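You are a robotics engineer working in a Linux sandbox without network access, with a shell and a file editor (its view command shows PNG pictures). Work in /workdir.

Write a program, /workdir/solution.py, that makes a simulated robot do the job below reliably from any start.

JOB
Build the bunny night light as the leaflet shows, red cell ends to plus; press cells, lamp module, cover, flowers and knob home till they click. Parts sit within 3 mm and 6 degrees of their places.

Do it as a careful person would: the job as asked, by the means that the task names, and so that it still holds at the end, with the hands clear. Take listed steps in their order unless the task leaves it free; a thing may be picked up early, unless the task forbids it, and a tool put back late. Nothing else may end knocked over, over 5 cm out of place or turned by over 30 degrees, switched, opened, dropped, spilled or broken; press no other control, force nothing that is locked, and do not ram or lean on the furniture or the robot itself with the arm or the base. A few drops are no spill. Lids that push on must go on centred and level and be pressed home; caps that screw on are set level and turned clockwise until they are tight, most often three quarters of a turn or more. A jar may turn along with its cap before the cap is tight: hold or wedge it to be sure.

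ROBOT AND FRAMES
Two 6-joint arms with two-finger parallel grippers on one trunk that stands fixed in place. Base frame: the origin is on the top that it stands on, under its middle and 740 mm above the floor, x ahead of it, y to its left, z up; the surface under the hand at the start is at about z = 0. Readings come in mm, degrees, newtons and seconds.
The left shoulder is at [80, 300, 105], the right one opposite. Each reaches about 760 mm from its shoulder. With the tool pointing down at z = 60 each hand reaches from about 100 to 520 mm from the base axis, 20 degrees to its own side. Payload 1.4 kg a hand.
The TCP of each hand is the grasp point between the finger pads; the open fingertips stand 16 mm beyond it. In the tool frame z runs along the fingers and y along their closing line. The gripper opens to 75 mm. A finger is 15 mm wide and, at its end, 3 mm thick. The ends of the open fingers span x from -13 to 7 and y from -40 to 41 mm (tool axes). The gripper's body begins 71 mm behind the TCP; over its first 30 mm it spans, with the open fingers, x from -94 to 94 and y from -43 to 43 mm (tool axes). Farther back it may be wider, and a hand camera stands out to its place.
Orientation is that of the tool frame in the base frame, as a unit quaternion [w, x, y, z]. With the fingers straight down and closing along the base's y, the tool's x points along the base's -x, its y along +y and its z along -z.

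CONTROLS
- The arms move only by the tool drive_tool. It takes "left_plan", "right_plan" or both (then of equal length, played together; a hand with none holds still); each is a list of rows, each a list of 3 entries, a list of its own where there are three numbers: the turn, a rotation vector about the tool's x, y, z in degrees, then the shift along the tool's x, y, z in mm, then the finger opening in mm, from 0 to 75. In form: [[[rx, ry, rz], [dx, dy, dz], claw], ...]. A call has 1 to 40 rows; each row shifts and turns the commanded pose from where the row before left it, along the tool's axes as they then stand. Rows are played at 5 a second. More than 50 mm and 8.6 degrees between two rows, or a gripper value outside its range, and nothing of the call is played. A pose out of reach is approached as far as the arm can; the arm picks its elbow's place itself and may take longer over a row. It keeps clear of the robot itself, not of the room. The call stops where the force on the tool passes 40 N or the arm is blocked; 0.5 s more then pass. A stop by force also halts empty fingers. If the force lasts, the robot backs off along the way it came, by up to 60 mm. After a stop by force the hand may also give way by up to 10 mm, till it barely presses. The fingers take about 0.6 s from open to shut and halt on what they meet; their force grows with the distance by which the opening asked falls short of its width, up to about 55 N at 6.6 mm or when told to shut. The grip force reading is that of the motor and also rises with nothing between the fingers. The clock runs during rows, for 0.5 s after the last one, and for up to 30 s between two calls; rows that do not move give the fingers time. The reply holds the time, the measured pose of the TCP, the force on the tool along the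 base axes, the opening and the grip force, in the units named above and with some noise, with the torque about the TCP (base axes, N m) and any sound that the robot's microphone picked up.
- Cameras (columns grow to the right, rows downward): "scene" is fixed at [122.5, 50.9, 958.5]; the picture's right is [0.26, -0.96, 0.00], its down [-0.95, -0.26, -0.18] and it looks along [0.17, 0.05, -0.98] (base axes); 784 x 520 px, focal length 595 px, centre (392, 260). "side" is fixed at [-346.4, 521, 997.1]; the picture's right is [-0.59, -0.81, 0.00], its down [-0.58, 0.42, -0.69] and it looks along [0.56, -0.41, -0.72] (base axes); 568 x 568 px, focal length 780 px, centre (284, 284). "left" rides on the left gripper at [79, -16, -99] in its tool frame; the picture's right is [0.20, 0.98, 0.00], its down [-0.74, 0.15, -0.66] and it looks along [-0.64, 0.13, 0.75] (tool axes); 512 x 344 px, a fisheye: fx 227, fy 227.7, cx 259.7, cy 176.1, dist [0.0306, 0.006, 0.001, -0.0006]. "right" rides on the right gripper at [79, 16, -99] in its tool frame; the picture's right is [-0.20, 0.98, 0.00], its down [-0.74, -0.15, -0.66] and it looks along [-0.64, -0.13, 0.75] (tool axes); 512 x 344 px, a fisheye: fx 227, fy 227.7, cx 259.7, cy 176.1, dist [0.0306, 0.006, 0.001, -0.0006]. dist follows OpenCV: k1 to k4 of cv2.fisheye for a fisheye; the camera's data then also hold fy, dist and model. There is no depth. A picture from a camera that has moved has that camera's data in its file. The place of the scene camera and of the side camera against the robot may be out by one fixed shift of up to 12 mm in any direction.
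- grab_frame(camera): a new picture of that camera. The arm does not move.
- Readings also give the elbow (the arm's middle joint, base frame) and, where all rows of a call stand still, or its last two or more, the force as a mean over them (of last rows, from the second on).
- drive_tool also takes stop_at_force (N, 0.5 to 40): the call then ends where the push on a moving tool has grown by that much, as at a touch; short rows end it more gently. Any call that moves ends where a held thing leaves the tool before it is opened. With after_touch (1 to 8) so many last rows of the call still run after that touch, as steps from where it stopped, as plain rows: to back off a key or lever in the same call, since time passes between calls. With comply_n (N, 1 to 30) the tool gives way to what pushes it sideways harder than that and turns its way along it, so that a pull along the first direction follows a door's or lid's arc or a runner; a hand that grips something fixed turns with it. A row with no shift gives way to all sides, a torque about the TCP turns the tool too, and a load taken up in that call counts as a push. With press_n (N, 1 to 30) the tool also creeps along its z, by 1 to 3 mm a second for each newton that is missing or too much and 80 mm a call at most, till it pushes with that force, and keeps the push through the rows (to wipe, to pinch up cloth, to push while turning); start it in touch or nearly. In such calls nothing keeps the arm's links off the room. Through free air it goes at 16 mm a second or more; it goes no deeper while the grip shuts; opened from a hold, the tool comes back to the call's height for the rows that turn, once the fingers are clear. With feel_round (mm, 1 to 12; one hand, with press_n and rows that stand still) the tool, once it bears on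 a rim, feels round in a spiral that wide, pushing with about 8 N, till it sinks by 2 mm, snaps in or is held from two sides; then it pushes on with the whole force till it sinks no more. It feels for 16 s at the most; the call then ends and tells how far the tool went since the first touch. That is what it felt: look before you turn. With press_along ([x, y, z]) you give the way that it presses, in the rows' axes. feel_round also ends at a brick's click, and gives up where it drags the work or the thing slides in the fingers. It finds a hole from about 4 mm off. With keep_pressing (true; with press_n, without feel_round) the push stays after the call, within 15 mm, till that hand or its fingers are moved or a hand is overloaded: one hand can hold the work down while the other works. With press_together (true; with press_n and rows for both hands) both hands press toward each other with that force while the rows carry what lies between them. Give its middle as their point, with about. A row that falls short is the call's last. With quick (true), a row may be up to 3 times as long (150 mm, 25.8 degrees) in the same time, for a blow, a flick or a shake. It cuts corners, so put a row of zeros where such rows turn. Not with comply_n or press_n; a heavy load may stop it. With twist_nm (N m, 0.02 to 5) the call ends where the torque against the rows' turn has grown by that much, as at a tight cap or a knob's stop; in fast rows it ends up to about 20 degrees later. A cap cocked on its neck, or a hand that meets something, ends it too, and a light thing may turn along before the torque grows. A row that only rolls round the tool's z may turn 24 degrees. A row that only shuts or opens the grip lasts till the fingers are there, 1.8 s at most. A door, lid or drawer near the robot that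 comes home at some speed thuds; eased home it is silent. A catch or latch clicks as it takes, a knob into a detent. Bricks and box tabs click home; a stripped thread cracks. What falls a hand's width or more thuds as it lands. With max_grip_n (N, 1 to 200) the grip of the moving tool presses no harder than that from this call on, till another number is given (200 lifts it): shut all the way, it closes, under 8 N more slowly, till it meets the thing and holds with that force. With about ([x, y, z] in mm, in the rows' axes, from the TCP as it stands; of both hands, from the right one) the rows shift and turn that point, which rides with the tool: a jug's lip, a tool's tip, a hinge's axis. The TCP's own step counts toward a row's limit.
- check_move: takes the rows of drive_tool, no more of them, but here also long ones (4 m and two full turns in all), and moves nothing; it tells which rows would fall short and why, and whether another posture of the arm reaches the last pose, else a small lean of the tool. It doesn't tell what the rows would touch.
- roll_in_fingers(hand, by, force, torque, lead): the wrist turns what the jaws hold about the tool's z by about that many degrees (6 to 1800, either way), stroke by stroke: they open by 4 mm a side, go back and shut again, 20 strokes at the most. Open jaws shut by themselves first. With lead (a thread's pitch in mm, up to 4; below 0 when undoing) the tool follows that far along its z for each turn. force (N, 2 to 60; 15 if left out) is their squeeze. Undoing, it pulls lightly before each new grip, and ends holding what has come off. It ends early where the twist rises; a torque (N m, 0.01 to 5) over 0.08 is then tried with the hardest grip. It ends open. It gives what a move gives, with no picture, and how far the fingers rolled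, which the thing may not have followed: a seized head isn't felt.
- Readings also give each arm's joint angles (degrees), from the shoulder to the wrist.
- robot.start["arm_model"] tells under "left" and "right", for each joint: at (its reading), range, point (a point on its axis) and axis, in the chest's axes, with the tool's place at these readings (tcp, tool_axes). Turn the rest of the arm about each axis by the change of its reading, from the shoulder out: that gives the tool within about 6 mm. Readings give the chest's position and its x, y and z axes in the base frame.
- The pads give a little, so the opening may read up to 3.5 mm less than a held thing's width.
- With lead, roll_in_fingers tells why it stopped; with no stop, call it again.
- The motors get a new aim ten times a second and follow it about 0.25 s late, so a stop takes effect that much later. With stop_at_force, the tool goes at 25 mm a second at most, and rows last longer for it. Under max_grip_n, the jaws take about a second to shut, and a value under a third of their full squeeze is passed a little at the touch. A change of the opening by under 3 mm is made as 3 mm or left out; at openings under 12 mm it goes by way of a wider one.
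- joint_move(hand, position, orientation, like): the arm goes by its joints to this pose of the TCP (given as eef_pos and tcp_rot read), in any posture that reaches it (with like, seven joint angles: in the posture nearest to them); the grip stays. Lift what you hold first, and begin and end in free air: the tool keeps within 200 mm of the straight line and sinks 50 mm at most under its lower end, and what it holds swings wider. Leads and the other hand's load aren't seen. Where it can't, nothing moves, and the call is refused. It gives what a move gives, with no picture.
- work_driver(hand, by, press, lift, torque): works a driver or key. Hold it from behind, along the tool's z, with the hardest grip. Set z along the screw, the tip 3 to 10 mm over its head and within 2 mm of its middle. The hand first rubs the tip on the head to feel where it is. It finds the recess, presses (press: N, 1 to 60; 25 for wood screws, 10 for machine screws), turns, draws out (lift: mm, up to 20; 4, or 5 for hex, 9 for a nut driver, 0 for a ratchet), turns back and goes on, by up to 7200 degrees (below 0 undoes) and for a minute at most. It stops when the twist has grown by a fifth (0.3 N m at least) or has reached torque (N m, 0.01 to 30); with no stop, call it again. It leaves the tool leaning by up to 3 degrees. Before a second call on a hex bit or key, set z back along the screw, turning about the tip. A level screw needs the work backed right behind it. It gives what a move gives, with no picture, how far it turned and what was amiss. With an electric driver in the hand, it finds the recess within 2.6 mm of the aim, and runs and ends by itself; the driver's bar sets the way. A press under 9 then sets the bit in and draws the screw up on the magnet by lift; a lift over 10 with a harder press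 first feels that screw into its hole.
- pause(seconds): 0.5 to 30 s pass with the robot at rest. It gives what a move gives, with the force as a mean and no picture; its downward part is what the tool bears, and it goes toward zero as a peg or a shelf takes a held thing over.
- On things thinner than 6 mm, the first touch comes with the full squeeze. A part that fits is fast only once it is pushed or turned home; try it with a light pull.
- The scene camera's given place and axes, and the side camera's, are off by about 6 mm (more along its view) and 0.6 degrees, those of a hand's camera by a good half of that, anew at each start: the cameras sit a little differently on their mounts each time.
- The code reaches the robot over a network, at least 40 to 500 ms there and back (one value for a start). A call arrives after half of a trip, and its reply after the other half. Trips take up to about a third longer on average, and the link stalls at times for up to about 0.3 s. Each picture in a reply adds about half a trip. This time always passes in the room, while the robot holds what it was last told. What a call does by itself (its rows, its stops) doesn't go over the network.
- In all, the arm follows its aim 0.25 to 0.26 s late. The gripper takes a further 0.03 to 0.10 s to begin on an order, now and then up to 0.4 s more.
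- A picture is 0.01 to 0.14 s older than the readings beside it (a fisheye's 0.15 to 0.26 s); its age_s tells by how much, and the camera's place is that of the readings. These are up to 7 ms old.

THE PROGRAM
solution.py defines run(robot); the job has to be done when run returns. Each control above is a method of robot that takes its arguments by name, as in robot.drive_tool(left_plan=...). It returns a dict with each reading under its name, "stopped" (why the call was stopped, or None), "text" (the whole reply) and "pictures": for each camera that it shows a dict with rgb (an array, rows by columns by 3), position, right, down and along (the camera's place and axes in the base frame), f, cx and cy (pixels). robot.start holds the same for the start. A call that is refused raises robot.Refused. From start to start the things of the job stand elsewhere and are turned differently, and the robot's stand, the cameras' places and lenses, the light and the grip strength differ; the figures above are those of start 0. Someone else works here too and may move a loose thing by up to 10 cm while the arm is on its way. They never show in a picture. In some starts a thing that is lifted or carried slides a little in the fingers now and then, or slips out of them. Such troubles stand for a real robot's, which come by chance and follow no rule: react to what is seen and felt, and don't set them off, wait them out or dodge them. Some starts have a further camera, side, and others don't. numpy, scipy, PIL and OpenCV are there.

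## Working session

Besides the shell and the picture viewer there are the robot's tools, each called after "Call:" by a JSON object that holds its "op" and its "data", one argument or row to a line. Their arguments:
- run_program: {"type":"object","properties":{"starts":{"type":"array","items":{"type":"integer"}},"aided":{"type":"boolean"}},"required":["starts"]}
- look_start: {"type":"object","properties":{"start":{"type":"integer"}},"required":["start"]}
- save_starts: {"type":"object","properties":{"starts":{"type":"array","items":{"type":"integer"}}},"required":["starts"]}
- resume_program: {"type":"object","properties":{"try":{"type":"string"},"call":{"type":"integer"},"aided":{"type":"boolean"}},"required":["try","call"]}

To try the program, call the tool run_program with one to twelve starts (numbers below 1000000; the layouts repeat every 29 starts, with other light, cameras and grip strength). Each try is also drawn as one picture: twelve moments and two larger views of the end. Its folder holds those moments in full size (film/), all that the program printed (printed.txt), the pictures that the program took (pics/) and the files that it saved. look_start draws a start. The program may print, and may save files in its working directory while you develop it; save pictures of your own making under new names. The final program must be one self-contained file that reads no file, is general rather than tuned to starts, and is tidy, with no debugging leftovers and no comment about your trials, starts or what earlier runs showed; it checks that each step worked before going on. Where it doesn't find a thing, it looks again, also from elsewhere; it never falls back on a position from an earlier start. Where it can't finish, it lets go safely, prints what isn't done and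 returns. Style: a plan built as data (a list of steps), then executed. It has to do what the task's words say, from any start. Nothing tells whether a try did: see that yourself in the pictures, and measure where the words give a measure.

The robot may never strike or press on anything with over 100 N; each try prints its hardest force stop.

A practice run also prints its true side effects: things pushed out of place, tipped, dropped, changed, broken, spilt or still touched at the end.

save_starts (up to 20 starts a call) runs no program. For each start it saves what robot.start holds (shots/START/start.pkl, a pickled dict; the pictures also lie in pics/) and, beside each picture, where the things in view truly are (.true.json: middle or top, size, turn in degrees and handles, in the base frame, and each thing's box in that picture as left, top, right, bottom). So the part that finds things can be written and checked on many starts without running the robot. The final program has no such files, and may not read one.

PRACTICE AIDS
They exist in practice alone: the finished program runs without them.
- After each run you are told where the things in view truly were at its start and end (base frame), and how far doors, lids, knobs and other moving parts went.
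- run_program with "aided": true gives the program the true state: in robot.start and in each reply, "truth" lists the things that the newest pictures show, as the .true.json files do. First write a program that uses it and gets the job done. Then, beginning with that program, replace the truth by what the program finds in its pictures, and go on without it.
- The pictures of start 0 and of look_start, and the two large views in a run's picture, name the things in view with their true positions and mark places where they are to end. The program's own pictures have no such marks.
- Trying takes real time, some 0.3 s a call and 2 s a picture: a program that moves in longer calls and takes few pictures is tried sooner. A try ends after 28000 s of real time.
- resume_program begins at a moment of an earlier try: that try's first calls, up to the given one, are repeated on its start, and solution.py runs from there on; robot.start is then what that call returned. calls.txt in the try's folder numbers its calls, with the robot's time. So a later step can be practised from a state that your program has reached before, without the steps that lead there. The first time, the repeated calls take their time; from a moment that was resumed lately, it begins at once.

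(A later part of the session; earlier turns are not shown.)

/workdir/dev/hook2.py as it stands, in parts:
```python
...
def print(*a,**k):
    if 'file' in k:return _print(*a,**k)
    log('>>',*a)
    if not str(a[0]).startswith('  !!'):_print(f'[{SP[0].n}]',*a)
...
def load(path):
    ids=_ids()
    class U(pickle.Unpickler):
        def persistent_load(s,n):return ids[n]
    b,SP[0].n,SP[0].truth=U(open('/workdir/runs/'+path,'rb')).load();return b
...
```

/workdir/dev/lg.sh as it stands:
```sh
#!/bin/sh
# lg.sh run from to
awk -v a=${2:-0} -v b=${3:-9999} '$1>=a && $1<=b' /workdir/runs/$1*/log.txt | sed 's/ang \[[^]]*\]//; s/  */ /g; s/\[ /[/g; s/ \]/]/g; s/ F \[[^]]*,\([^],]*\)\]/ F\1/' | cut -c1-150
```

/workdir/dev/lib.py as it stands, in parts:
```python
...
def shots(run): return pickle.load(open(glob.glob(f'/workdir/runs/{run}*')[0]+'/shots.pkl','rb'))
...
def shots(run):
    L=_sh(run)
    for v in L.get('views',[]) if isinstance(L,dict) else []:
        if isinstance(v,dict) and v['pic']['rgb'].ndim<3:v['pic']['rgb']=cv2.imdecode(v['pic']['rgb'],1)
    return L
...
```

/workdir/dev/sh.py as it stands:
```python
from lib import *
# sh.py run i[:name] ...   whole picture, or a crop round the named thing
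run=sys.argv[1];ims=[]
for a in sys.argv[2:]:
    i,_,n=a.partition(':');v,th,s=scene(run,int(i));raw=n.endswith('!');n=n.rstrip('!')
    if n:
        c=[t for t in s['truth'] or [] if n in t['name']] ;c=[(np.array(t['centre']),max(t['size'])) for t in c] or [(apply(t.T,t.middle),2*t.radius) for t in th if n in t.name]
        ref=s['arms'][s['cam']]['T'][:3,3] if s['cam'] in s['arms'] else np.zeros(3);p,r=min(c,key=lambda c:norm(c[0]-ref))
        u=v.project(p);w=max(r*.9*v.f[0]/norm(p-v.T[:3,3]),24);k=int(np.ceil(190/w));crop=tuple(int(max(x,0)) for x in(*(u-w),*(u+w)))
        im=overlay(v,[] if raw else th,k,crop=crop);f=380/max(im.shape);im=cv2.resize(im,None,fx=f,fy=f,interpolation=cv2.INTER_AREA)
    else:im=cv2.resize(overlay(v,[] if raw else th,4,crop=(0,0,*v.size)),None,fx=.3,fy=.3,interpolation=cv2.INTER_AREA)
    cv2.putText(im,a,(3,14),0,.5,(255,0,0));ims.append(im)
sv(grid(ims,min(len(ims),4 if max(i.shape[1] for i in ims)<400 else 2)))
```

```bash
cd /workdir; dev/lg.sh 026_start100 100 330 | grep -v "^ *[0-9]* [0-9.]* rest" | sed 's/fitt[0-9]* //; s/mat[0-9]* //; s/bunn[0-9]* //; s/diff[0-9]* //' | cut -c1-135
```

```text
101 270.1 look#25 r j [-0.8 0.4 1.9] lamp97 flow84 flow83 flow89 knob80 
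103 274.1 look#26 r j [0.3 -1. -0.1] lamp90 flow83 flow82 knob100 
105 277.1 picked w 14.6 grip err [-0.5 -0.1 -0.3 0.3 0.1 0.]
105 277.1 INSERT base [305.9 -14.1 28.8] y-94 t0 TRUE [308 -14 29] y-95 t0
106 281.8 >> lamp module: DROPPED lamp module
110 293.4 scene#27 base92 cove98 flow91 flow92 flow96 knob85 bunn91
110 293.4 find lamp module [271.4 -114.3 8.9] y64 t92 TRUE [272 -114 9] y61 t93 seen 0.94
110 293.4 PICK right effort 24 tool [-0. 0. -1.] lamp module [271.4 -114.3 8.9] y64 t92 TRUE [272 -114 9] y61 t93
113 309.7 look#28 r j [0.2 0.1 -0.4] base87 lamp65 
115 313.6 look#29 r j [-0.1 -0.3 -0.3] base84 lamp67 
117 316.6 picked w 15.1 grip err [-0.5 -0. 0.3 -0.1 0.3 -0.1]
117 316.6 SET DOWN [398.1 -70.7 9.5] 92.5
119 322.6 look#30 r j [0.2 -0.1 1.] base88 | held 0.67/82 ERR [0.6 -0.9 0.6] y-0 t92/92
124 333.2 PICK right effort 60 tool [-0.3 0.6 -0.7] lamp module [406.5 -84.3 8.8] y32 t92 TRUE [407 -86 9] y31 t93
126 345.0 look#31 r j [1.3 -0.1 -0.2] base78 cove85 flow82 lamp75 
128 348.9 look#32 r j [0.4 -0.4 0.2] base74 cove98 flow43 lamp82 
130 352.0 picked w 15.0 grip err [-0.3 0. 0.3 0. 0. -0.]
130 352.0 INSERT base [305.9 -13.4 28.9] y-94 t0 TRUE [308 -14 29] y-95 t0
132 360.3 look#33 r j [-1.3 -0.7 -2.] base90 cove97 flow87 flow92 knob93 | held 0.93/69 ERR [-1.6 -0.7 1.1] y-0 t0/1
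136 368.9 look#34 r j [-1.1 0.8 0.1] base91 cove97 flow79 flow83 knob93 | held 0.93/69 ERR [-1.6 0. 0.6] y-1 t0/1
138 372.5 look#35 r j [0.1 0. 0.] base90 cove95 flow84 flow85 knob97 | held 0.96/68 ERR [-0.9 -0.6 0.9] y-1 t0/1
143 387.2 >> !! 143 387.2 ['heard: snap']
143 387.2 press True off [-3.2 -0.2 -4.5] F 20.7 w 15.0
146 394.4 DONE lamp module [305.9 -13.1 39.3] y86 t0 TRUE [308 -15 39] y85 t1 | base [305.9 -13.1 28.8] y-94 t0 TRUE [308 -14 29] y-94 
146 394.4 PICK left effort 9 tool [-0. 0. -1.] cover [284.7 142.9 32.] y-179 t0 TRUE [288 142 32] y-180 t0
150 410.9 look#36 l j [-0.5 -0.2 0.1] base74 cove89 flow78 knob100 
152 414.5 look#37 l j [0.1 0.7 -0.1] base76 cove84 flow83 knob100 
154 417.8 picked w 39.2 grip err [-0.9 -0. -0. 0.1 -0.2 0.1]
154 417.8 INSERT base [306.5 -13.2 28.9] y-94 t0 TRUE [308 -14 29] y-94 t0
155 421.8 >> cover: DROPPED cover
159 429.2 scene#38 base78 flow93 flow95 flow91 knob85 bunn89
159 429.2 find cover [215.2 49.6 33.4] y-97 t15 TRUE [217 48 38] y-97 t16 seen 0.98
159 429.2 PICK right effort 16 tool [0.3 -0. -1.] cover [215.2 49.6 33.4] y-97 t15 TRUE [217 48 38] y-97 t16
162 443.7 look#39 r j [-1.6 1. -3.1] base90 cove90 
164 447.0 look#40 r j [-0.3 0.4 -0.2] base87 cove85 
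166 450.7 look#41 r j [0. -0.1 -0.6] base88 cove87 
168 453.9 picked w 39.2 grip err [0.1 0.1 0.6 -0.1 0. 0.]
168 453.9 INSERT base [306.3 -13.2 28.9] y-94 t0 TRUE [308 -14 29] y-94 t0
169 455.6 >> !! 169 455.6 ['stopped in row 4 (right hand): the held thing left the tool; the commanded pose is now the measured one']
169 455.6 >> cover: the cover slipped out of the fingers
174 468.8 scene#42 base79 flow93 flow95 flow84 knob87 bunn93
174 468.8 find cover [216.6 48.6 33.6] y-98 t16 TRUE [219 47 38] y-98 t16 seen 0.98
174 468.8 PICK right effort 16 tool [0.3 -0. -1.] cover [216.6 48.6 33.6] y-98 t16 TRUE [219 47 38] y-98 t16
176 479.1 look#43 r j [-0.3 0.3 -2.2] base79 cove95 
178 482.4 look#44 r j [-0.5 0.2 -0.3] base80 cove95 
180 485.9 look#45 r j [1.1 -0.4 -0.2] base81 cove93 
182 489.1 picked w 39.2 grip err [1.6 0.2 -0.3 -0.3 0. -0.1]
182 489.1 INSERT base [306.2 -13.3 28.9] y-94 t0 TRUE [308 -14 29] y-94 t0
184 494.7 look#46 r j [-0.8 0.6 0.9] base92 | held 0.94/356 ERR [-0.3 -0.5 0.7] y-1 t0/1
188 504.9 look#47 r j [0.2 -0. -0.] | held 0.94/358 ERR [-1.3 0.1 1.3] y-1 t0/0
190 508.4 look#48 r j [0.1 0.2 -0.1] | held 0.91/354 ERR [-1.1 -0.6 0.6] y-1 t0/0
195 525.1 >> !! 195 525.1 ['heard: snap']
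195 525.1 press True off [-0.8 -0.8 -2.1] F 19.0 w 39.2
198 531.2 DONE cover [306.3 -13.4 36.9] y-94 t0 TRUE [308 -15 37] y-94 t0 | base [306.3 -13.4 28.9] y-94 t0 TRUE [308 -15 29] y-94 t0
198 531.2 PICK right effort 0 tool [0. 0. -1.] flower [415. -295.5 16.] y25 t0 TRUE [415 -297 16] y-93 t0
200 538.9 look#49 r j [-0. 1.1 2.5] base73 flow87 flow88 flow84 knob86 
203 544.8 look#50 r j [-0.4 -0.4 -0.1] base67 flow93 flow86 flow87 knob85 
205 548.3 look#51 r j [0.4 -0.6 0.4] base71 flow84 flow92 flow81 knob75 
207 551.4 picked w 21.0 grip err [0.3 0. 1.2 -0.1 0.1 -0.1]
207 551.4 INSERT base [306.1 -13.5 28.9] y-94 t0 TRUE [308 -15 29] y-94 t0
208 558.4 >> first flower: DROPPED flower
212 567.4 scene#52 base98 flow89 flow86 knob87 bunn90
212 567.4 find flower [338.5 -19.4 63.8] y95 t66 TRUE [340 -19 54] y146 t67 seen 0.74
212 567.4 PICK right effort 58 tool [-0.3 0.4 -0.9] flower [338.5 -19.4 63.8] y95 t66 TRUE [340 -19 54] y146 t67
214 583.5 look#53 r j [0.8 -0.2 -0.3] base96 flow88 flow86 knob89 flow48 
216 587.5 look#54 r j [1. -1.3 -0.] base89 flow92 flow56 
218 590.9 look#55 r j [0.1 -0.1 0.1] base88 flow88 flow63 
220 594.2 picked w 20.4 grip err [1.2 0. 5.7 0.4 -0.1 0.3]
220 594.2 INSERT base [306.2 -13.4 28.9] y-94 t0 TRUE [308 -14 29] y-94 t0
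222 599.5 look#56 r j [-2.6 -0.5 -2.6] base76 flow71 | held 0.77/96 ERR [-1.2 -0.3 2.8] y15 t0/1
226 608.3 look#57 r j [0.1 -0.3 -0.4] base80 flow65 | held 0.81/95 ERR [-1.6 -1.2 2.6] y15 t0/1
228 611.8 look#58 r j [-0.6 0.5 -0.4] base73 flow67 | held 0.80/87 ERR [-1.5 0.1 2.5] y15 t0/1
233 626.6 press False off [-8. -5.6 -7.] F 28.5 w 20.0
238 639.8 look#59 r j [-0.7 0.1 -0.5] base77 flow71 | held 0.67/49 ERR [-1.3 -0.1 2.4] y15 t0/0
242 652.6 >> !! 242 652.6 ['heard: snap']
242 652.6 press True off [-4.9 -1. -3.4] F 10.8 w 20.0
245 659.2 DONE flower [274.2 41. 53.1] y86 t0 TRUE [276 40 53] y161 t4 | base [306.5 -13.5 29.] y-94 t0 TRUE [308 -14 29] y-94 t0
245 659.2 PICK right effort 0 tool [0. -0. -1.] flower [418. -240.9 15.9] y26 t0 TRUE [418 -242 16] y-93 t0
247 665.2 look#60 r j [0.4 -0.3 2.8] base63 flow89 flow90 knob74 
249 668.5 look#61 r j [0.1 -0.2 0.] base64 flow95 flow93 knob76 
251 672.0 look#62 r j [0. 0.3 -0.1] base70 flow92 flow85 knob82 
253 675.2 picked w 21.0 grip err [-0.4 0. -1. -0. -0.2 0.1]
253 675.2 INSERT base [306.2 -13.4 29.] y-94 t0 TRUE [308 -14 29] y-94 t0
254 677.9 >> second flower: DROPPED flower
258 687.2 scene#63 base93 flow0 knob82 bunn87
258 687.2 find flower [288. -192.5 16.8] y109 t68 TRUE [288 -194 18] y114 t75 seen 0.72
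258 687.2 find flower [467.3 -155.8 17.3] y-104 t64 TRUE [468 -157 17] y17 t147 seen 0.60
258 687.2 PICK right effort 41 tool [0.2 -0. -1.] flower [467.3 -155.8 17.3] y-104 t64 TRUE [468 -157 17] y17 t147
260 702.0 look#64 r j [-0.7 -0.1 1.4] knob76 flow33 
260 702.0 find flower NONE
260 702.0 >> second flower: the flower is not where it was
264 715.0 scene#65 base93 knob79 flow72
264 715.0 find flower [465.1 -156.5 15.7] y-27 t178 TRUE [468 -157 17] y17 t147 seen 0.70
264 715.0 PICK right effort 45 tool [-0.1 -0. -1.] flower [288.1 -192.4 16.8] y108 t68 TRUE [288 -194 18] y114 t75
266 725.3 look#66 r j [0.8 0.6 0.3] base69 flow33 
266 725.3 find flower [288.2 -194.2 17.] y110 t69 TRUE [288 -194 18] y114 t75 seen 0.47
268 729.1 look#67 r j [0.6 0.4 -0.] base69 flow54 
270 732.2 picked w 20.5 grip err [1.4 -0.3 -1.2 -4.3 -1.8 -3.4]
270 732.2 INSERT base [306.2 -13.4 29.] y-94 t0 TRUE [308 -14 29] y-94 t0
272 738.5 look#68 r j [-1.4 0.6 -2.9] base70 knob94 | held 0.65/99 ERR [0.3 -0.8 -0.6] y13 t1/6
276 747.3 look#69 r j [-0.8 0.6 -0.] base73 knob80 | held 0.51/55 ERR [0.2 -0.8 -0.3] y12 t0/6
278 751.0 look#70 r j [0. 0.1 -0.2] base72 knob79 | held 0.78/104 ERR [-0.1 -0.8 -0.3] y13 t0/6
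284 767.2 press False off [-5.7 -2.1 -4.] F 27.7 w 20.2
290 781.5 look#71 r j [-0.2 0.4 -0.8] base76 knob81 | held 0.64/55 ERR [1. -1.1 -0.5] y12 t0/7 GRIP [-1. 0. -0.4 -0. 0.1 0.]
295 795.1 press False off [-5.2 -2.8 -3.4] F 29.1 w 20.2
300 806.7 look#72 r j [-0.6 0.2 -0.4] base76 knob73 | held 0.65/55 ERR [1.9 -0.3 -0.6] y12 t0/8
306 822.8 press False off [-4.4 -2.5 -3.9] F 27.7 w 20.2
310 832.1 look#73 r j [0.4 -0.3 -0.5] base77 knob71 | held 0.65/105 ERR [2. -0.3 -0.7] y11 t0/12 GRIP [-1.1 -0. -0.5 0. 0.1 -0.]
316 848.5 press False off [-4.3 -3.2 -2.3] F 28.8 w 20.3
318 855.1 >> second flower: the flower would not go home
319 856.6 INSERT base [306.7 -13.3 29.1] y-94 t0 TRUE [308 -14 29] y-94 t0
321 860.9 look#74 r j [-0.8 0.5 -1.] base73 knob78 | held 0.47/94 ERR [3.9 -0.6 -2.1] y11 t2/12 GRIP [-1.5 0.3 1.9 0. -2.1 0.4]
325 869.7 look#75 r j [-0.3 0.2 -0.1] base75 knob69 | held 0.59/105 ERR [3.9 -0.9 -2.7] y11 t0/14
```

```bash
cd /workdir; cat > dev/ls.sh <<'E'
#!/bin/sh
/workdir/dev/lg.sh "$@" | sed 's/^ *\([0-9]*\) [0-9.]* /\1 /; s/fitt[0-9]* //; s/mat[0-9]* //; s/bunn[0-9]* //; s/diff[0-9]* //; s/ j \[[^]]*\]//; s/| base .*//; s/; the commanded.*//' | cut -c1-135
E
chmod +x dev/ls.sh; dev/ls.sh 026_start100 367 560 | grep -v "^[0-9]* rest"; dev/ls.sh 026_start100 530 560 | grep rest
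```

```text
367 >> second flower: the flower would not go home
368 SET DOWN [202. 95.5 5.2] 67.0
370 look#79 r base90 | held 0.49/113 ERR [-0.9 1.2 3.2] y-3 t69/83 GRIP [2.5 -0.6 -3.7 0.7 1.1 -2.1]
377 PICK right effort 44 tool [-0.2 0.1 -1.] flower [207.4 91.9 8.] y57 t67 TRUE [198 95 8] y78 t68
381 look#80 r base36 flow15 
381 find flower [196. 97.7 8.3] y38 t69 TRUE [198 95 8] y78 t68 seen 0.83
383 look#81 r base34 flow86 
385 look#82 r base26 flow88 
387 picked w 20.9 grip err [-0.1 0. 1.7 -0.2 -0.2 0.1]
387 INSERT base [306.8 -13.4 29.2] y-94 t0 TRUE [308 -14 29] y-95 t0
389 look#83 r base78 knob96 flow56 | held 0.80/65 ERR [-2.1 -0.2 1.4] y-4 t1/2
392 look#84 r base80 knob92 | held 0.83/66 ERR [-1.4 -0.1 2.1] y-5 t0/5
394 look#85 r base81 knob92 | held 0.81/62 ERR [-1.5 -0.1 1.5] y-5 t0/5
398 >> !! 398 1056.4 ['heard: snap']
398 press True off [-1.8 -0.8 -1.9] F 12.9 w 20.9
401 DONE flower [265. 7.3 53.4] y86 t0 TRUE [266 5 53] y139 t1 
401 PICK right effort 46 tool [0.3 -0.5 -0.8] flower [464.8 -156.6 15.8] y-15 t178 TRUE [467 -156 17] y13 t149
404 look#86 r knob95 flow21 
404 find flower NONE
404 >> third flower: the flower is not where it was
408 scene#87 base68 knob36 bunn86
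408 find flower [466. -154.7 15.7] y-80 t179 TRUE [467 -156 17] y13 t149 seen 0.58
408 find knob [361.1 -218.6 17.5] y2 t0 TRUE [362 -220 18] y-94 t0 seen 0.87
408 PICK right effort 49 tool [-0.1 0.8 -0.6] flower [466. -154.7 15.7] y-80 t179 TRUE [467 -156 17] y13 t149
411 look#88 r base76 flow33 knob81 
411 find flower NONE
411 >> third flower: the flower is not where it was
415 scene#89 base77 knob87
415 find flower [461.2 -154.2 7.] y8 t2 TRUE [467 -156 17] y13 t149 seen 0.76
415 PICK right effort 15 tool [0. -0. -1.] flower [461.2 -154.2 7.] y8 t2 TRUE [467 -156 17] y13 t149
418 look#90 r knob91 flow25 
418 find flower NONE
418 >> third flower: the flower is not where it was
422 scene#91 base86 knob87
422 find flower [462.7 -154.4 24.7] y126 t177 TRUE [467 -156 17] y13 t149 seen 0.71
422 PICK right effort 54 tool [0.3 -0.3 -0.9] flower [462.7 -154.4 24.7] y126 t177 TRUE [467 -156 17] y13 t149
425 look#92 r knob93 flow32 
425 find flower [465.1 -154.4 24.9] y-165 t168 TRUE [467 -156 17] y13 t149 seen 0.46
427 look#93 r knob90 flow36 
427 find flower [467.4 -154.9 25.1] y163 t157 TRUE [467 -156 17] y13 t149 seen 0.68
429 look#94 r knob92 flow57 
429 find flower [469.3 -155.3 23.6] y166 t149 TRUE [467 -156 17] y13 t149 seen 0.87
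431 look#95 r knob91 flow65 
431 find flower [466.6 -154.7 16.3] y167 t149 TRUE [467 -156 17] y13 t149 seen 0.81
433 look#96 r knob89 flow75 
435 picked w 9.7 grip err [-0.5 -0. 0.6 0.8 -0.5 -3.3]
435 SET DOWN [312.3 199.6 24.] 105.00000000000001
437 look#97 r | held 0.83/42 ERR [-0.6 -0.6 1.2] y-24 t105/105
442 PICK left effort 57 tool [-0.1 -0.3 -1.] flower [312.6 200.2 13.6] y33 t67 TRUE [314 200 20] y-31 t90
445 look#98 l flow22 
445 find flower [314.2 203.7 16.4] y28 t71 TRUE [314 200 20] y-31 t90 seen 0.50
447 look#99 l flow40 
447 find flower [313.9 203.5 16.6] y26 t75 TRUE [314 200 20] y-31 t90 seen 0.55
449 look#100 l flow50 
451 picked w 20.6 grip err [-0.1 -0.3 -0.7 0.4 0.1 -1.1]
451 INSERT base [306.1 -15.3 29.2] y-94 t0 TRUE [307 -16 29] y-93 t0
452 >> third flower: DROPPED flower
456 scene#101 base90 knob90
456 find flower [307.4 195.2 16.9] y149 t68 TRUE [308 193 17] y-11 t68 seen 0.87
456 PICK left effort 46 tool [-0.1 -0.2 -1.] flower [307.4 195.2 16.9] y149 t68 TRUE [308 193 17] y-11 t68
459 look#102 l flow67 
461 look#103 l flow44 
463 picked w 20.4 grip err [-2.2 -0. 0.7 -0.2 -0. -0.3]
463 INSERT base [306. -15.8 29.2] y-94 t0 TRUE [307 -16 29] y-93 t0
466 look#104 l base43 knob67 | held 0.34/99 ERR [2.7 0.1 -0.8] y-16 t1/2
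466 find base NONE
466 >> third flower: the base is not where it was
469 scene#105 knob87
469 find base [306.1 -15.9 29.] y-93 t0 TRUE [307 -16 29] y-93 t0 seen 0.95
469 INSERT base [306.1 -15.9 29.] y-93 t0 TRUE [307 -16 29] y-93 t0
471 look#106 l knob83 base71 | held 0.65/110 ERR [1. 1. -0.] y-16 t1/3
475 look#107 l knob88 base70 | held 0.74/105 ERR [-1.2 0.7 2.4] y-15 t3/3 GRIP [2. 0.4 -2.4 -0.7 -1.9 2.
478 look#108 l knob88 base67 | held 0.71/107 ERR [-1.1 -0.1 2.3] y-15 t0/1
481 look#109 l knob92 base65 | held 0.78/105 ERR [-1.8 0.3 2.9] y-15 t0/1
487 press False off [-3.1 9.3 -1.9] F 30.4 w 20.3
493 look#110 l knob92 base68 | held 0.79/103 ERR [-0.9 0.3 2.5] y-15 t0/1
497 >> !! 497 1369.9 ['heard: snap']
497 press True off [-3.1 2. -1.2] F 13.0 w 20.3
500 DONE flower [262.3 -27.9 53.3] y87 t0 TRUE [264 -28 53] y-48 t5 
500 PICK right effort 4 tool [-0. 0. -1.] knob [360.9 -219.7 17.5] y2 t0 TRUE [362 -220 18] y-94 t0
503 look#111 r knob73 base67 
505 look#112 r knob71 base64 
507 picked w 20.8 grip err [0.2 -0. -0.6 0. -0.1 -0.]
507 INSERT base [306. -16.1 29.2] y-93 t0 TRUE [307 -16 29] y-93 t0
508 >> knob: DROPPED knob
512 scene#113 base89
512 find knob [268.1 -102.5 8.5] y0 t0 TRUE [269 -102 9] y-84 t180 seen 0.97
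512 PICK right effort 31 tool [-0. 0.2 -1.] knob [268.1 -102.5 8.5] y0 t0 TRUE [269 -102 9] y-84 t180
514 look#114 r base64 knob35 
514 find knob [267.6 -104.7 8.6] y-0 t0 TRUE [269 -102 9] y-84 t180 seen 0.77
516 look#115 r base67 knob73 
518 look#116 r base63 knob75 
520 look#117 r base64 knob68 
522 picked w 20.2 grip err [-4.5 -0.2 8.5 1.3 -1.4 -0.4]
522 INSERT base [305.8 -16. 29.2] y-93 t0 TRUE [307 -16 29] y-93 t0
524 look#118 r base59 | held 0.39/51 ERR [-0.3 0.3 1.5] y0 t2/180 GRIP [2.3 -0.2 -0.9 0.1 2. 0.3]
526 look#119 r base62 | held 0.53/53 ERR [-0.6 -0.4 1.2] y0 t0/178
544 look#120 r base63 | held 0.62/45 ERR [-0.7 0.5 1.4] y0 t0/179
531 rest -0.1 off [2.2 0.2 11.1] F 2.0 w 19.4
533 rest -0.1 off [0.9 0.7 11.] F 1.5 w 19.4
536 rest 0.4 off [0.1 0.1 11.4] F 1.1 w 19.4
539 rest -0.3 off [0.5 -1.2 11.1] F 3.9 w 19.4
547 rest 0.2 off [0.9 1.6 11.1] F 2.5 w 19.4
550 rest 0.2 off [-1. 0. 11.4] F 3.8 w 19.4
552 rest -0.1 off [-0.8 0.2 11.3] F 2.6 w 19.4
555 rest -0.1 off [-1.2 -1.8 11.1] F 2.0 w 19.4
558 rest -0.2 off [2.6 -0.4 10.9] F 1.9 w 19.3
```

```bash
cd /workdir/dev; python sh.py 026_start100 105:knob! 111:knob! 112:knob! 112:knob 113:knob! 114:knob! 115:knob! 115:knob 95:flower! 95:flower 99:flower! 99:flower
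```

```text
(no output)
```

View /workdir/dev/v.png

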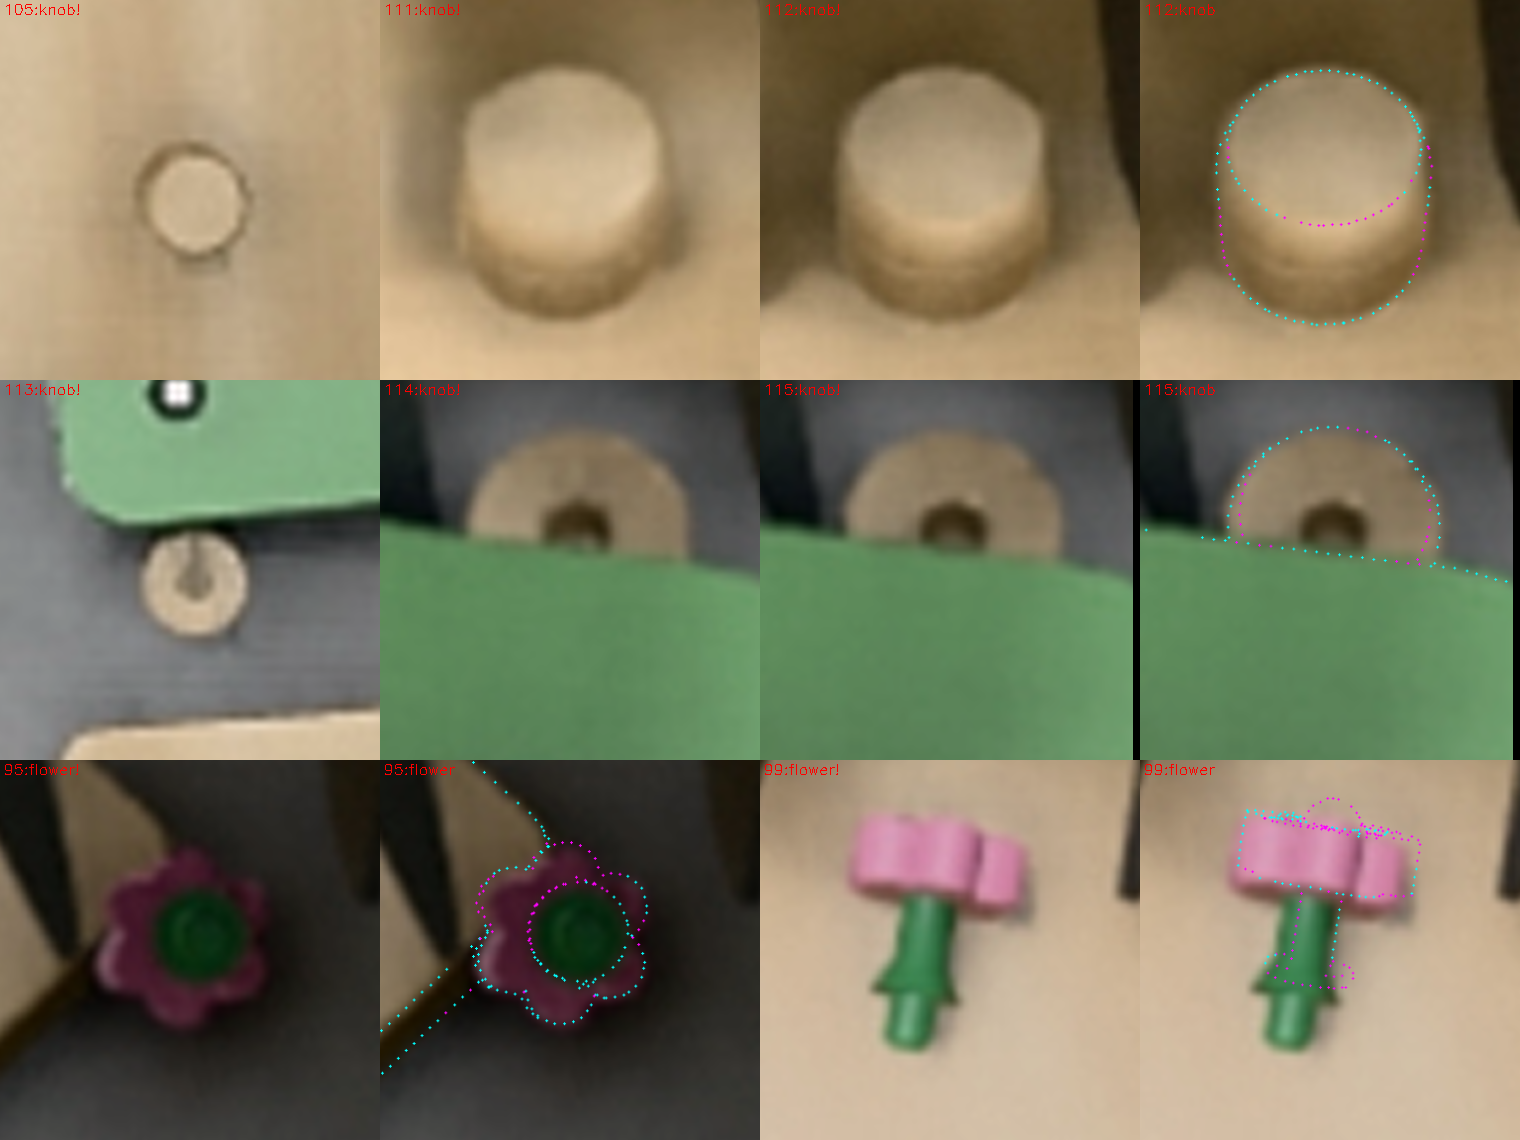

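```bash
cd /workdir; dev/ls.sh 026_start104 88 352 | grep -v "^[0-9]* rest\|!!" | sed 's/flow[0-9]* flow[0-9]* flow[0-9]* //; s/knob[0-9]* //; s/cove[0-9]* //' | grep -v "INSERT base"; python - <<'E'
import json,glob
for t in json.load(open(glob.glob('/workdir/shots/3/pics/*scene*.true.json')[0])):
    if isinstance(t,dict):print(t['name'],t['size'],end='; ')
E
```

```text
88 picked w 14.6 grip err [-2.4 0. -0.7 -0.1 -0.6 -0.1]
89 >> lamp module: DROPPED lamp module
93 scene#23 base93 bunn88
93 find lamp module [312.4 -62. 18.1] y4 t91 TRUE [312 -62 17] y8 t89 seen 0.79
93 PICK right effort 10 tool [0. 0. -1.] lamp module [312.4 -62. 18.1] y4 t91 TRUE [312 -62 17] y8 t89
96 look#24 r base79 flow81 flow84 lamp55 
98 look#25 r base69 flow77 lamp42 
100 picked w 17.5 grip err [0.2 0. -0.2 0.6 -0.2 -0.1]
100 SET DOWN [202.5 -225. 9.5] 92.5
102 look#26 r | held 0.50/60 ERR [-2.5 -0.1 6.6] y2 t94/90 GRIP [2.2 0.2 -4.8 0. -1.
109 PICK right effort 53 tool [-0.1 0.6 -0.8] lamp module [206.5 -240.5 8.8] y14 t92 TRUE [206 -238 11] y-77 t100
110 >> lamp module: the right arm fell short (out of reach)
112 PICK right effort 54 tool [-0.2 0.7 -0.7] lamp module [206.5 -240.5 8.8] y14 t92 TRUE [206 -238 11] y-77 t100
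113 >> lamp module: the right arm fell short (out of reach)
115 PICK right effort 56 tool [-0.2 0.6 -0.8] lamp module [206.5 -240.5 8.8] y14 t92 TRUE [206 -238 11] y-77 t100
117 look#27 r lamp70 
117 find lamp module [204.8 -238.8 7.3] y12 t97 TRUE [206 -238 11] y-77 t100 seen 0.79
118 >> lamp module: the right arm fell short (stopped in row 4 (right hand): the force on the tool passed its limit at 40 N (the readin
120 PICK right effort 25 tool [0. -0. -1.] lamp module [204.8 -238.8 7.3] y12 t97 TRUE [206 -238 11] y-77 t100
122 look#28 r lamp27 
122 find lamp module [204.9 -242.4 7.8] y22 t105 TRUE [206 -238 11] y-77 t100 seen 0.63
124 look#29 r lamp62 
126 look#30 r lamp59 
128 picked w 14.4 grip err [0.3 0. 0.2 0.4 0.2 0.1]
128 SET DOWN [200.8 -232.5 9.5] 92.5
131 look#31 r flow82 | held 0.43/76 ERR [5.4 -0.3 -2.6] y40 t92/88
136 PICK right effort 65 tool [-0.3 -0.5 -0.8] lamp module [208.2 -218.3 8.8] y152 t92 TRUE [204 -224 11] y64 t100
138 look#32 r flow80 lamp29 
138 find lamp module [204.4 -223.3 7.4] y155 t97 TRUE [204 -224 11] y64 t100 seen 0.87
140 look#33 r flow88 lamp90 
142 look#34 r flow88 lamp80 
143 >> lamp module: the fingers did not close on the lamp module
147 scene#35 base93 bunn91
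147 find lamp module [205.9 -226. 10.5] y63 t100 TRUE [205 -227 11] y61 t101 seen 0.86
147 find fittings board [377.7 -153.1 6.] y90 t0 TRUE [377 -154 6] y-90 t0 seen 0.93
147 find flower [455.3 -147.5 16.] y33 t0 TRUE [454 -148 16] y-90 t0 seen 0.94
147 find flower [455.3 -93.3 16.] y25 t0 TRUE [454 -94 16] y-90 t0 seen 0.98
147 find flower [455.6 -202.6 16.] y34 t0 TRUE [455 -203 16] y-90 t0 seen 0.96
147 find diffuser [382. -198.3 26.5] y-0 t0 TRUE [381 -199 27] y-88 t0 seen 0.85
147 find [399.6 -133.3 17.5] y0 t0 TRUE [399 -134 18] y-90 t0 seen 0.86
147 PICK right effort 66 tool [-0.3 -0.6 -0.8] lamp module [205.9 -226. 10.5] y63 t100 TRUE [205 -227 11] y61 t101
150 look#36 r lamp97 flow79 
152 look#37 r lamp94 flow85 
154 look#38 r lamp94 flow79 
155 >> lamp module: the fingers did not close on the lamp module
159 scene#39 base94 knob25
159 find lamp module [205.3 -231.3 10.2] y62 t101 TRUE [204 -232 11] y63 t100 seen 0.90
159 find fittings board [370.9 -151.2 6.] y90 t0 TRUE [370 -152 6] y-90 t0 seen 0.95
159 find flower [448.9 -91.4 16.] y35 t0 TRUE [448 -92 16] y-90 t0 seen 0.89
159 find flower [449. -201.2 16.] y29 t0 TRUE [448 -202 16] y-90 t0 seen 0.91
159 find flower [448.4 -146.1 16.] y21 t0 TRUE [448 -147 16] y-90 t0 seen 0.80
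159 find diffuser [375.1 -196.4 26.5] y2 t0 TRUE [375 -197 27] y-88 t0 seen 0.93
159 find [393.1 -131.3 17.5] y0 t0 TRUE [393 -132 18] y-90 t0 seen 0.83
159 PICK left effort 74 tool [-0.3 -0.6 -0.7] lamp module [205.4 -231.3 10.2] y62 t101 TRUE [204 -232 11] y63 t100
164 look#40 l lamp84 
167 look#41 l lamp82 
169 look#42 l lamp80 
171 picked w 14.4 grip err [1.8 0.1 1.3 0.1 0.3 -0.3]
173 look#43 l base91 | held 0.82/67 ERR [-1.2 -0.7 1.6] y-0 t1/
177 look#44 l base89 | held 0.85/66 ERR [-1.7 -0.6 1.7] y0 t
180 look#45 l base92 | held 0.90/67 ERR [-1.7 -0.4 1.8] y0 t0/0
185 press True off [-2. -0.3 -2.9] F 21.8 w 14.4
188 DONE lamp module [256.1 57.4 39.5] y14 t0 TRUE [256 57 39] y-166 t0 
188 PICK left effort 2 tool [0. 0. -1.] cover [404.7 273.2 32.] y-82 t0 TRUE [403 272 32] y-82 t0
191 look#46 l 
193 look#47 l 
195 look#48 l 
197 picked w 38.2 grip err [1.4 0.1 0.3 -0.1 0.1 0.]
198 >> cover: DROPPED cover
202 scene#49 base32 knob78
202 find cover [272.9 46.6 47.4] y-133 t16 TRUE [272 47 53] y-133 t17 seen 0.97
202 PICK left effort 20 tool [-0.1 0. -1.] cover [272.9 46.6 47.4] y-133 t16 TRUE [272 47 53] y-133 t17
204 look#50 l base96 
206 look#51 l base94 
208 picked w 38.4 grip err [0.3 -0.2 1.5 0.2 0.2 -0.6]
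210 look#52 l base90 | held 0.84/479 ERR [1.8 0.1 -0.1] y0 t1/1
214 look#53 l base89 flow74 flow82 | held 0.85/481 ERR [1. -0.6 -0.2] y-0 t1/1
216 look#54 l base90 flow71 flow76 | held 0.84/480 ERR [0.6 -1. 0.3] y-0 t0/1
224 press True off [-1.1 -0.2 -1.8] F 18.0 w 38.4
227 DONE cover [255.4 57.2 36.9] y-166 t0 TRUE [256 57 37] y-166 t0 
227 PICK right effort 23 tool [0. 0.2 -1.] flower [448.8 -201.8 16.] y30 t0 TRUE [448 -202 16] y-90 t0
230 look#55 r flow94 flow86 
232 look#56 r flow84 flow70 
234 picked w 20.4 grip err [-0.2 0. 1.3 -0.2 0. 0.3]
235 >> first flower: DROPPED flower
239 scene#57 base89 flow87 flow87 knob83
239 find flower [374.8 154.6 7.] y19 t0 TRUE [385 154 8] y115 t68 seen 0.82
239 PICK left effort 9 tool [-0. 0. -1.] flower [374.8 154.6 7.] y19 t0 TRUE [385 154 8] y115 t68
242 look#58 l base85 flow30 
242 find flower [384.6 154.3 8.1] y-87 t66 TRUE [385 154 8] y115 t68 seen 0.58
243 >> first flower: the left arm fell short (stopped in row 25 (left hand): the force on the tool passed its limit at 53 N (the readin
245 PICK right effort 27 tool [0.3 -0.2 -0.9] flower [448.6 -92.1 16.] y33 t0 TRUE [448 -92 16] y-90 t0
248 look#59 r flow82 flow82 
250 look#60 r flow72 flow71 
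252 look#61 r flow70 flow68 
254 picked w 20.6 grip err [-1.1 0.1 -2.5 -0.4 -0.1 -0.3]
255 >> first flower: DROPPED flower
259 scene#62 base92 flow89 flow73
259 find flower [420.3 -17. 15.7] y-67 t179 TRUE [420 -17 13] y-4 t180 seen 0.91
259 PICK right effort 31 tool [0. 0.2 -1.] flower [448.3 -147.1 16.] y26 t0 TRUE [447 -147 16] y-90 t0
262 look#63 r flow86 
264 look#64 r flow81 
266 look#65 r flow83 
268 picked w 20.4 grip err [-0.1 -0.1 1.4 0.3 -0.1 -0.1]
269 >> first flower: DROPPED flower
273 scene#66 base92 flow74 flow92
273 find flower [534.6 -128.7 8.3] y56 t64 TRUE [532 -129 8] y-129 t67 seen 0.96
273 PICK left effort 42 tool [-0.1 0. -1.] flower [384.8 154.5 8.] y-89 t66 TRUE [385 154 8] y115 t68
277 look#67 l base96 flow60 flow97 
277 find flower [385. 154.4 7.9] y-100 t67 TRUE [385 154 8] y115 t68 seen 0.85
280 look#68 l base89 flow82 flow98 
282 look#69 l base96 flow85 flow95 
284 picked w 20.4 grip err [-0. 0.1 1.4 -0.3 0.2 -0.2]
284 SET DOWN [388.3 247.6 14.2] 67.0
286 look#70 l | held 0.86/70 ERR [-0.1 0.2 -0.5] y-28 t68/69
292 PICK left effort 48 tool [0. 0.3 -1.] flower [387.2 241.3 17.] y-9 t67 TRUE [388 243 17] y-165 t68
294 look#71 l base78 flow60 
296 look#72 l base79 flow66 
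298 look#73 l base84 flow59 
300 picked w 20.2 grip err [-1.3 -0.1 0.8 0.2 0.1 -0.3]
302 look#74 l base82 flow64 flow76 | held 0.70/106 ERR [0.1 -0.2 2.8] y-15 t1/2 GRIP [1.3 0.2 -1.9 -0. -
306 look#75 l base77 flow73 flow61 | held 0.69/111 ERR [-0.1 -0.7 2.4] y-14 t0/3
309 press True off [-1.5 4.2 -2.4] F 12.9 w 20.2
312 DONE flower [297.3 104.7 53.] y14 t0 TRUE [297 105 53] y-120 t3 
312 PICK left effort 46 tool [0.5 0.2 -0.9] flower [420.9 -17.1 13.4] y81 t178 TRUE [420 -17 13] y-4 t180
314 look#76 l base59 flow88 flow48 
316 look#77 l base58 flow94 flow49 
318 picked w 10.8 grip err [-0.5 0. 1.5 0.5 -0.2 0.3]
318 SET DOWN [217.8 -135.1 15.] 105.00000000000001
320 look#78 l flow60 | held 0.84/49 ERR [1.4 -0.3 -1.] y25 t105/105
326 PICK right effort 51 tool [-0. 0.1 -1.] flower [218. -135.7 4.6] y-44 t67 TRUE [219 -132 8] y-43 t67
329 look#79 r flow81 
332 look#80 r flow90 
334 look#81 r flow57 
336 picked w 21.1 grip err [-0.6 0.1 -0.4 -0.1 -0. 0.2]
338 look#82 r base71 | held 0.61/95 ERR [2.1 -0.4 -3.3] y-16 t1/1
341 look#83 r base74 | held 0.51/94 ERR [2.2 -0.2 -2.8] y-15 t0/1
344 look#84 r base73 | held 0.55/51 ERR [2.7 0.1 -3.2] y-15 t0/1
350 >> second flower: the right arm fell short (stopped in row 11 (right hand): the arm was blocked
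```

```bash
cd /workdir; grep -h "!! 110\|!! 113\|!! 118\|!! 243\|!! 350" runs/026_start104/log.txt | cut -c1-420; dev/ls.sh 026_start104 344 374 | cut -c1-120; sed -n '110p;118p;243p;350p' runs/026_start104/calls.txt | cut -c1-200; cd dev; ./q <<'E'
from lib import *
for i in(26,27,28,33,34,58,84):
    s=shots('026_start104')['views'][i];a=s['arms'][s['cam']];print(i,a['q'],a['T'][:3,3],a['T'][:3,2])
print([(t['name'],t['size']) for t in shots('026_start104')['views'][0]['truth'] if any(k in t['name'] for k in('lamp m','flower','knob','diff'))][:4])
E
python sh.py 026_start104 27 34 58 84
```

```text
110  285.9 >>   !! 110 285.9 ["right hand out of reach, approached as far as the arm can: row 14 (row 14: the arm would meet the robot's body; short by 2.0 mm and 5.0 degrees)"]
113  291.1 >>   !! 113 291.1 ["right hand out of reach, approached as far as the arm can: row 6 (row 6: the arm would meet the robot's body; short by 2.0 mm and 5.0 degrees)"]
118  305.8 >>   !! 118 305.8 ['stopped in row 4 (right hand): the force on the tool passed its limit at 40 N (the readings are from after the stop); the commanded pose is now the measured one']
243  668.5 >>   !! 243 668.5 ['stopped in row 25 (left hand): the force on the tool passed its limit at 53 N (the readings are from after the stop); the commanded pose is now the measured one']
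350  942.9 >>   !! 350 942.9 ['stopped in row 11 (right hand): the arm was blocked; the commanded pose is now the measured one']
344 look#84 r base73 | held 0.55/51 ERR [2.7 0.1 -3.2] y-15 t0/1
347 rest -0.4 off [0. -1.8 6.6] F 1.6 w 20.2
350 >> !! 350 942.9 ['stopped in row 11 (right hand): the arm was blocked
350 >> second flower: the right arm fell short (stopped in row 11 (right hand): the arm was blocked
351 INSERT base [255.5 57. 29.] y-166 t0 TRUE [255 56 29] y-166 t0
355 look#85 r base72 | held 0.84/98 ERR [2.5 0. -4.2] y-15 t1/5 GRIP [-0.7 0.3 2.3 -0.1 -3.5 0.9]
359 look#86 r base70 | held 0.65/52 ERR [2.5 -0.5 -3.8] y-15 t0/3
362 look#87 r base72 | held 0.69/49 ERR [2.7 -0.1 -3.9] y-15 t0/3
366 look#88 r base71 | held 0.69/49 ERR [3.2 -0.7 -3.9] y-15 t0/3
369 rest -1.3 off [0.2 -2.8 5.6] F 1.7 w 20.2
372 >> !! 372 993.5 ['stopped in row 9 (right hand): the arm was blocked
372 >> second flower: the right arm fell short (stopped in row 9 (right hand): the arm was blocked
373 INSERT base [255.6 56.8 29.] y-166 t0 TRUE [255 56 29] y-166 t0
110 285.9 s drive_tool
118 305.8 s drive_tool
243 668.5 s drive_tool
350 942.9 s drive_tool
26 [ 31.89 -18.86 140.06  60.76  87.3  -72.29] [ 208.62 -243.74   39.57] [-0.02  0.03 -1.  ]
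27 [-24.68   5.79 137.34  65.62  60.82  45.78] [ 208.76 -252.01   42.84] [-0.15  0.61 -0.78]
28 [  7.49 -22.34 141.11  63.22  92.05  85.84] [ 205.49 -241.45   44.29] [ 0.01 -0.04 -1.  ]
33 [ 44.46  27.75 110.34  82.68 102.47 -15.57] [ 209.57 -212.65   42.17] [-0.28 -0.59 -0.76]
34 [ 44.73  29.53 110.81  80.66 103.04 -15.02] [ 211.13 -211.69   31.58] [-0.27 -0.6  -0.76]
58 [ 16.11  17.35 102.02  61.52  87.72  99.03] [375.85 155.27  51.84] [ 0.01  0.   -1.  ]
84 [ 68.96   6.87 126.4   -9.28 110.75  14.83] [256.26  96.93  78.61] [ 0.62  0.61 -0.5 ]
[('yellow diffuser', [26.0, 26.0, 35.0]), ('lamp module', [26.0, 19.0, 46.0]), ('wooden dimmer knob', [22.0, 22.0, 17.0]), ('pink flower peg', [22.0, 22.0, 26.0])]
```

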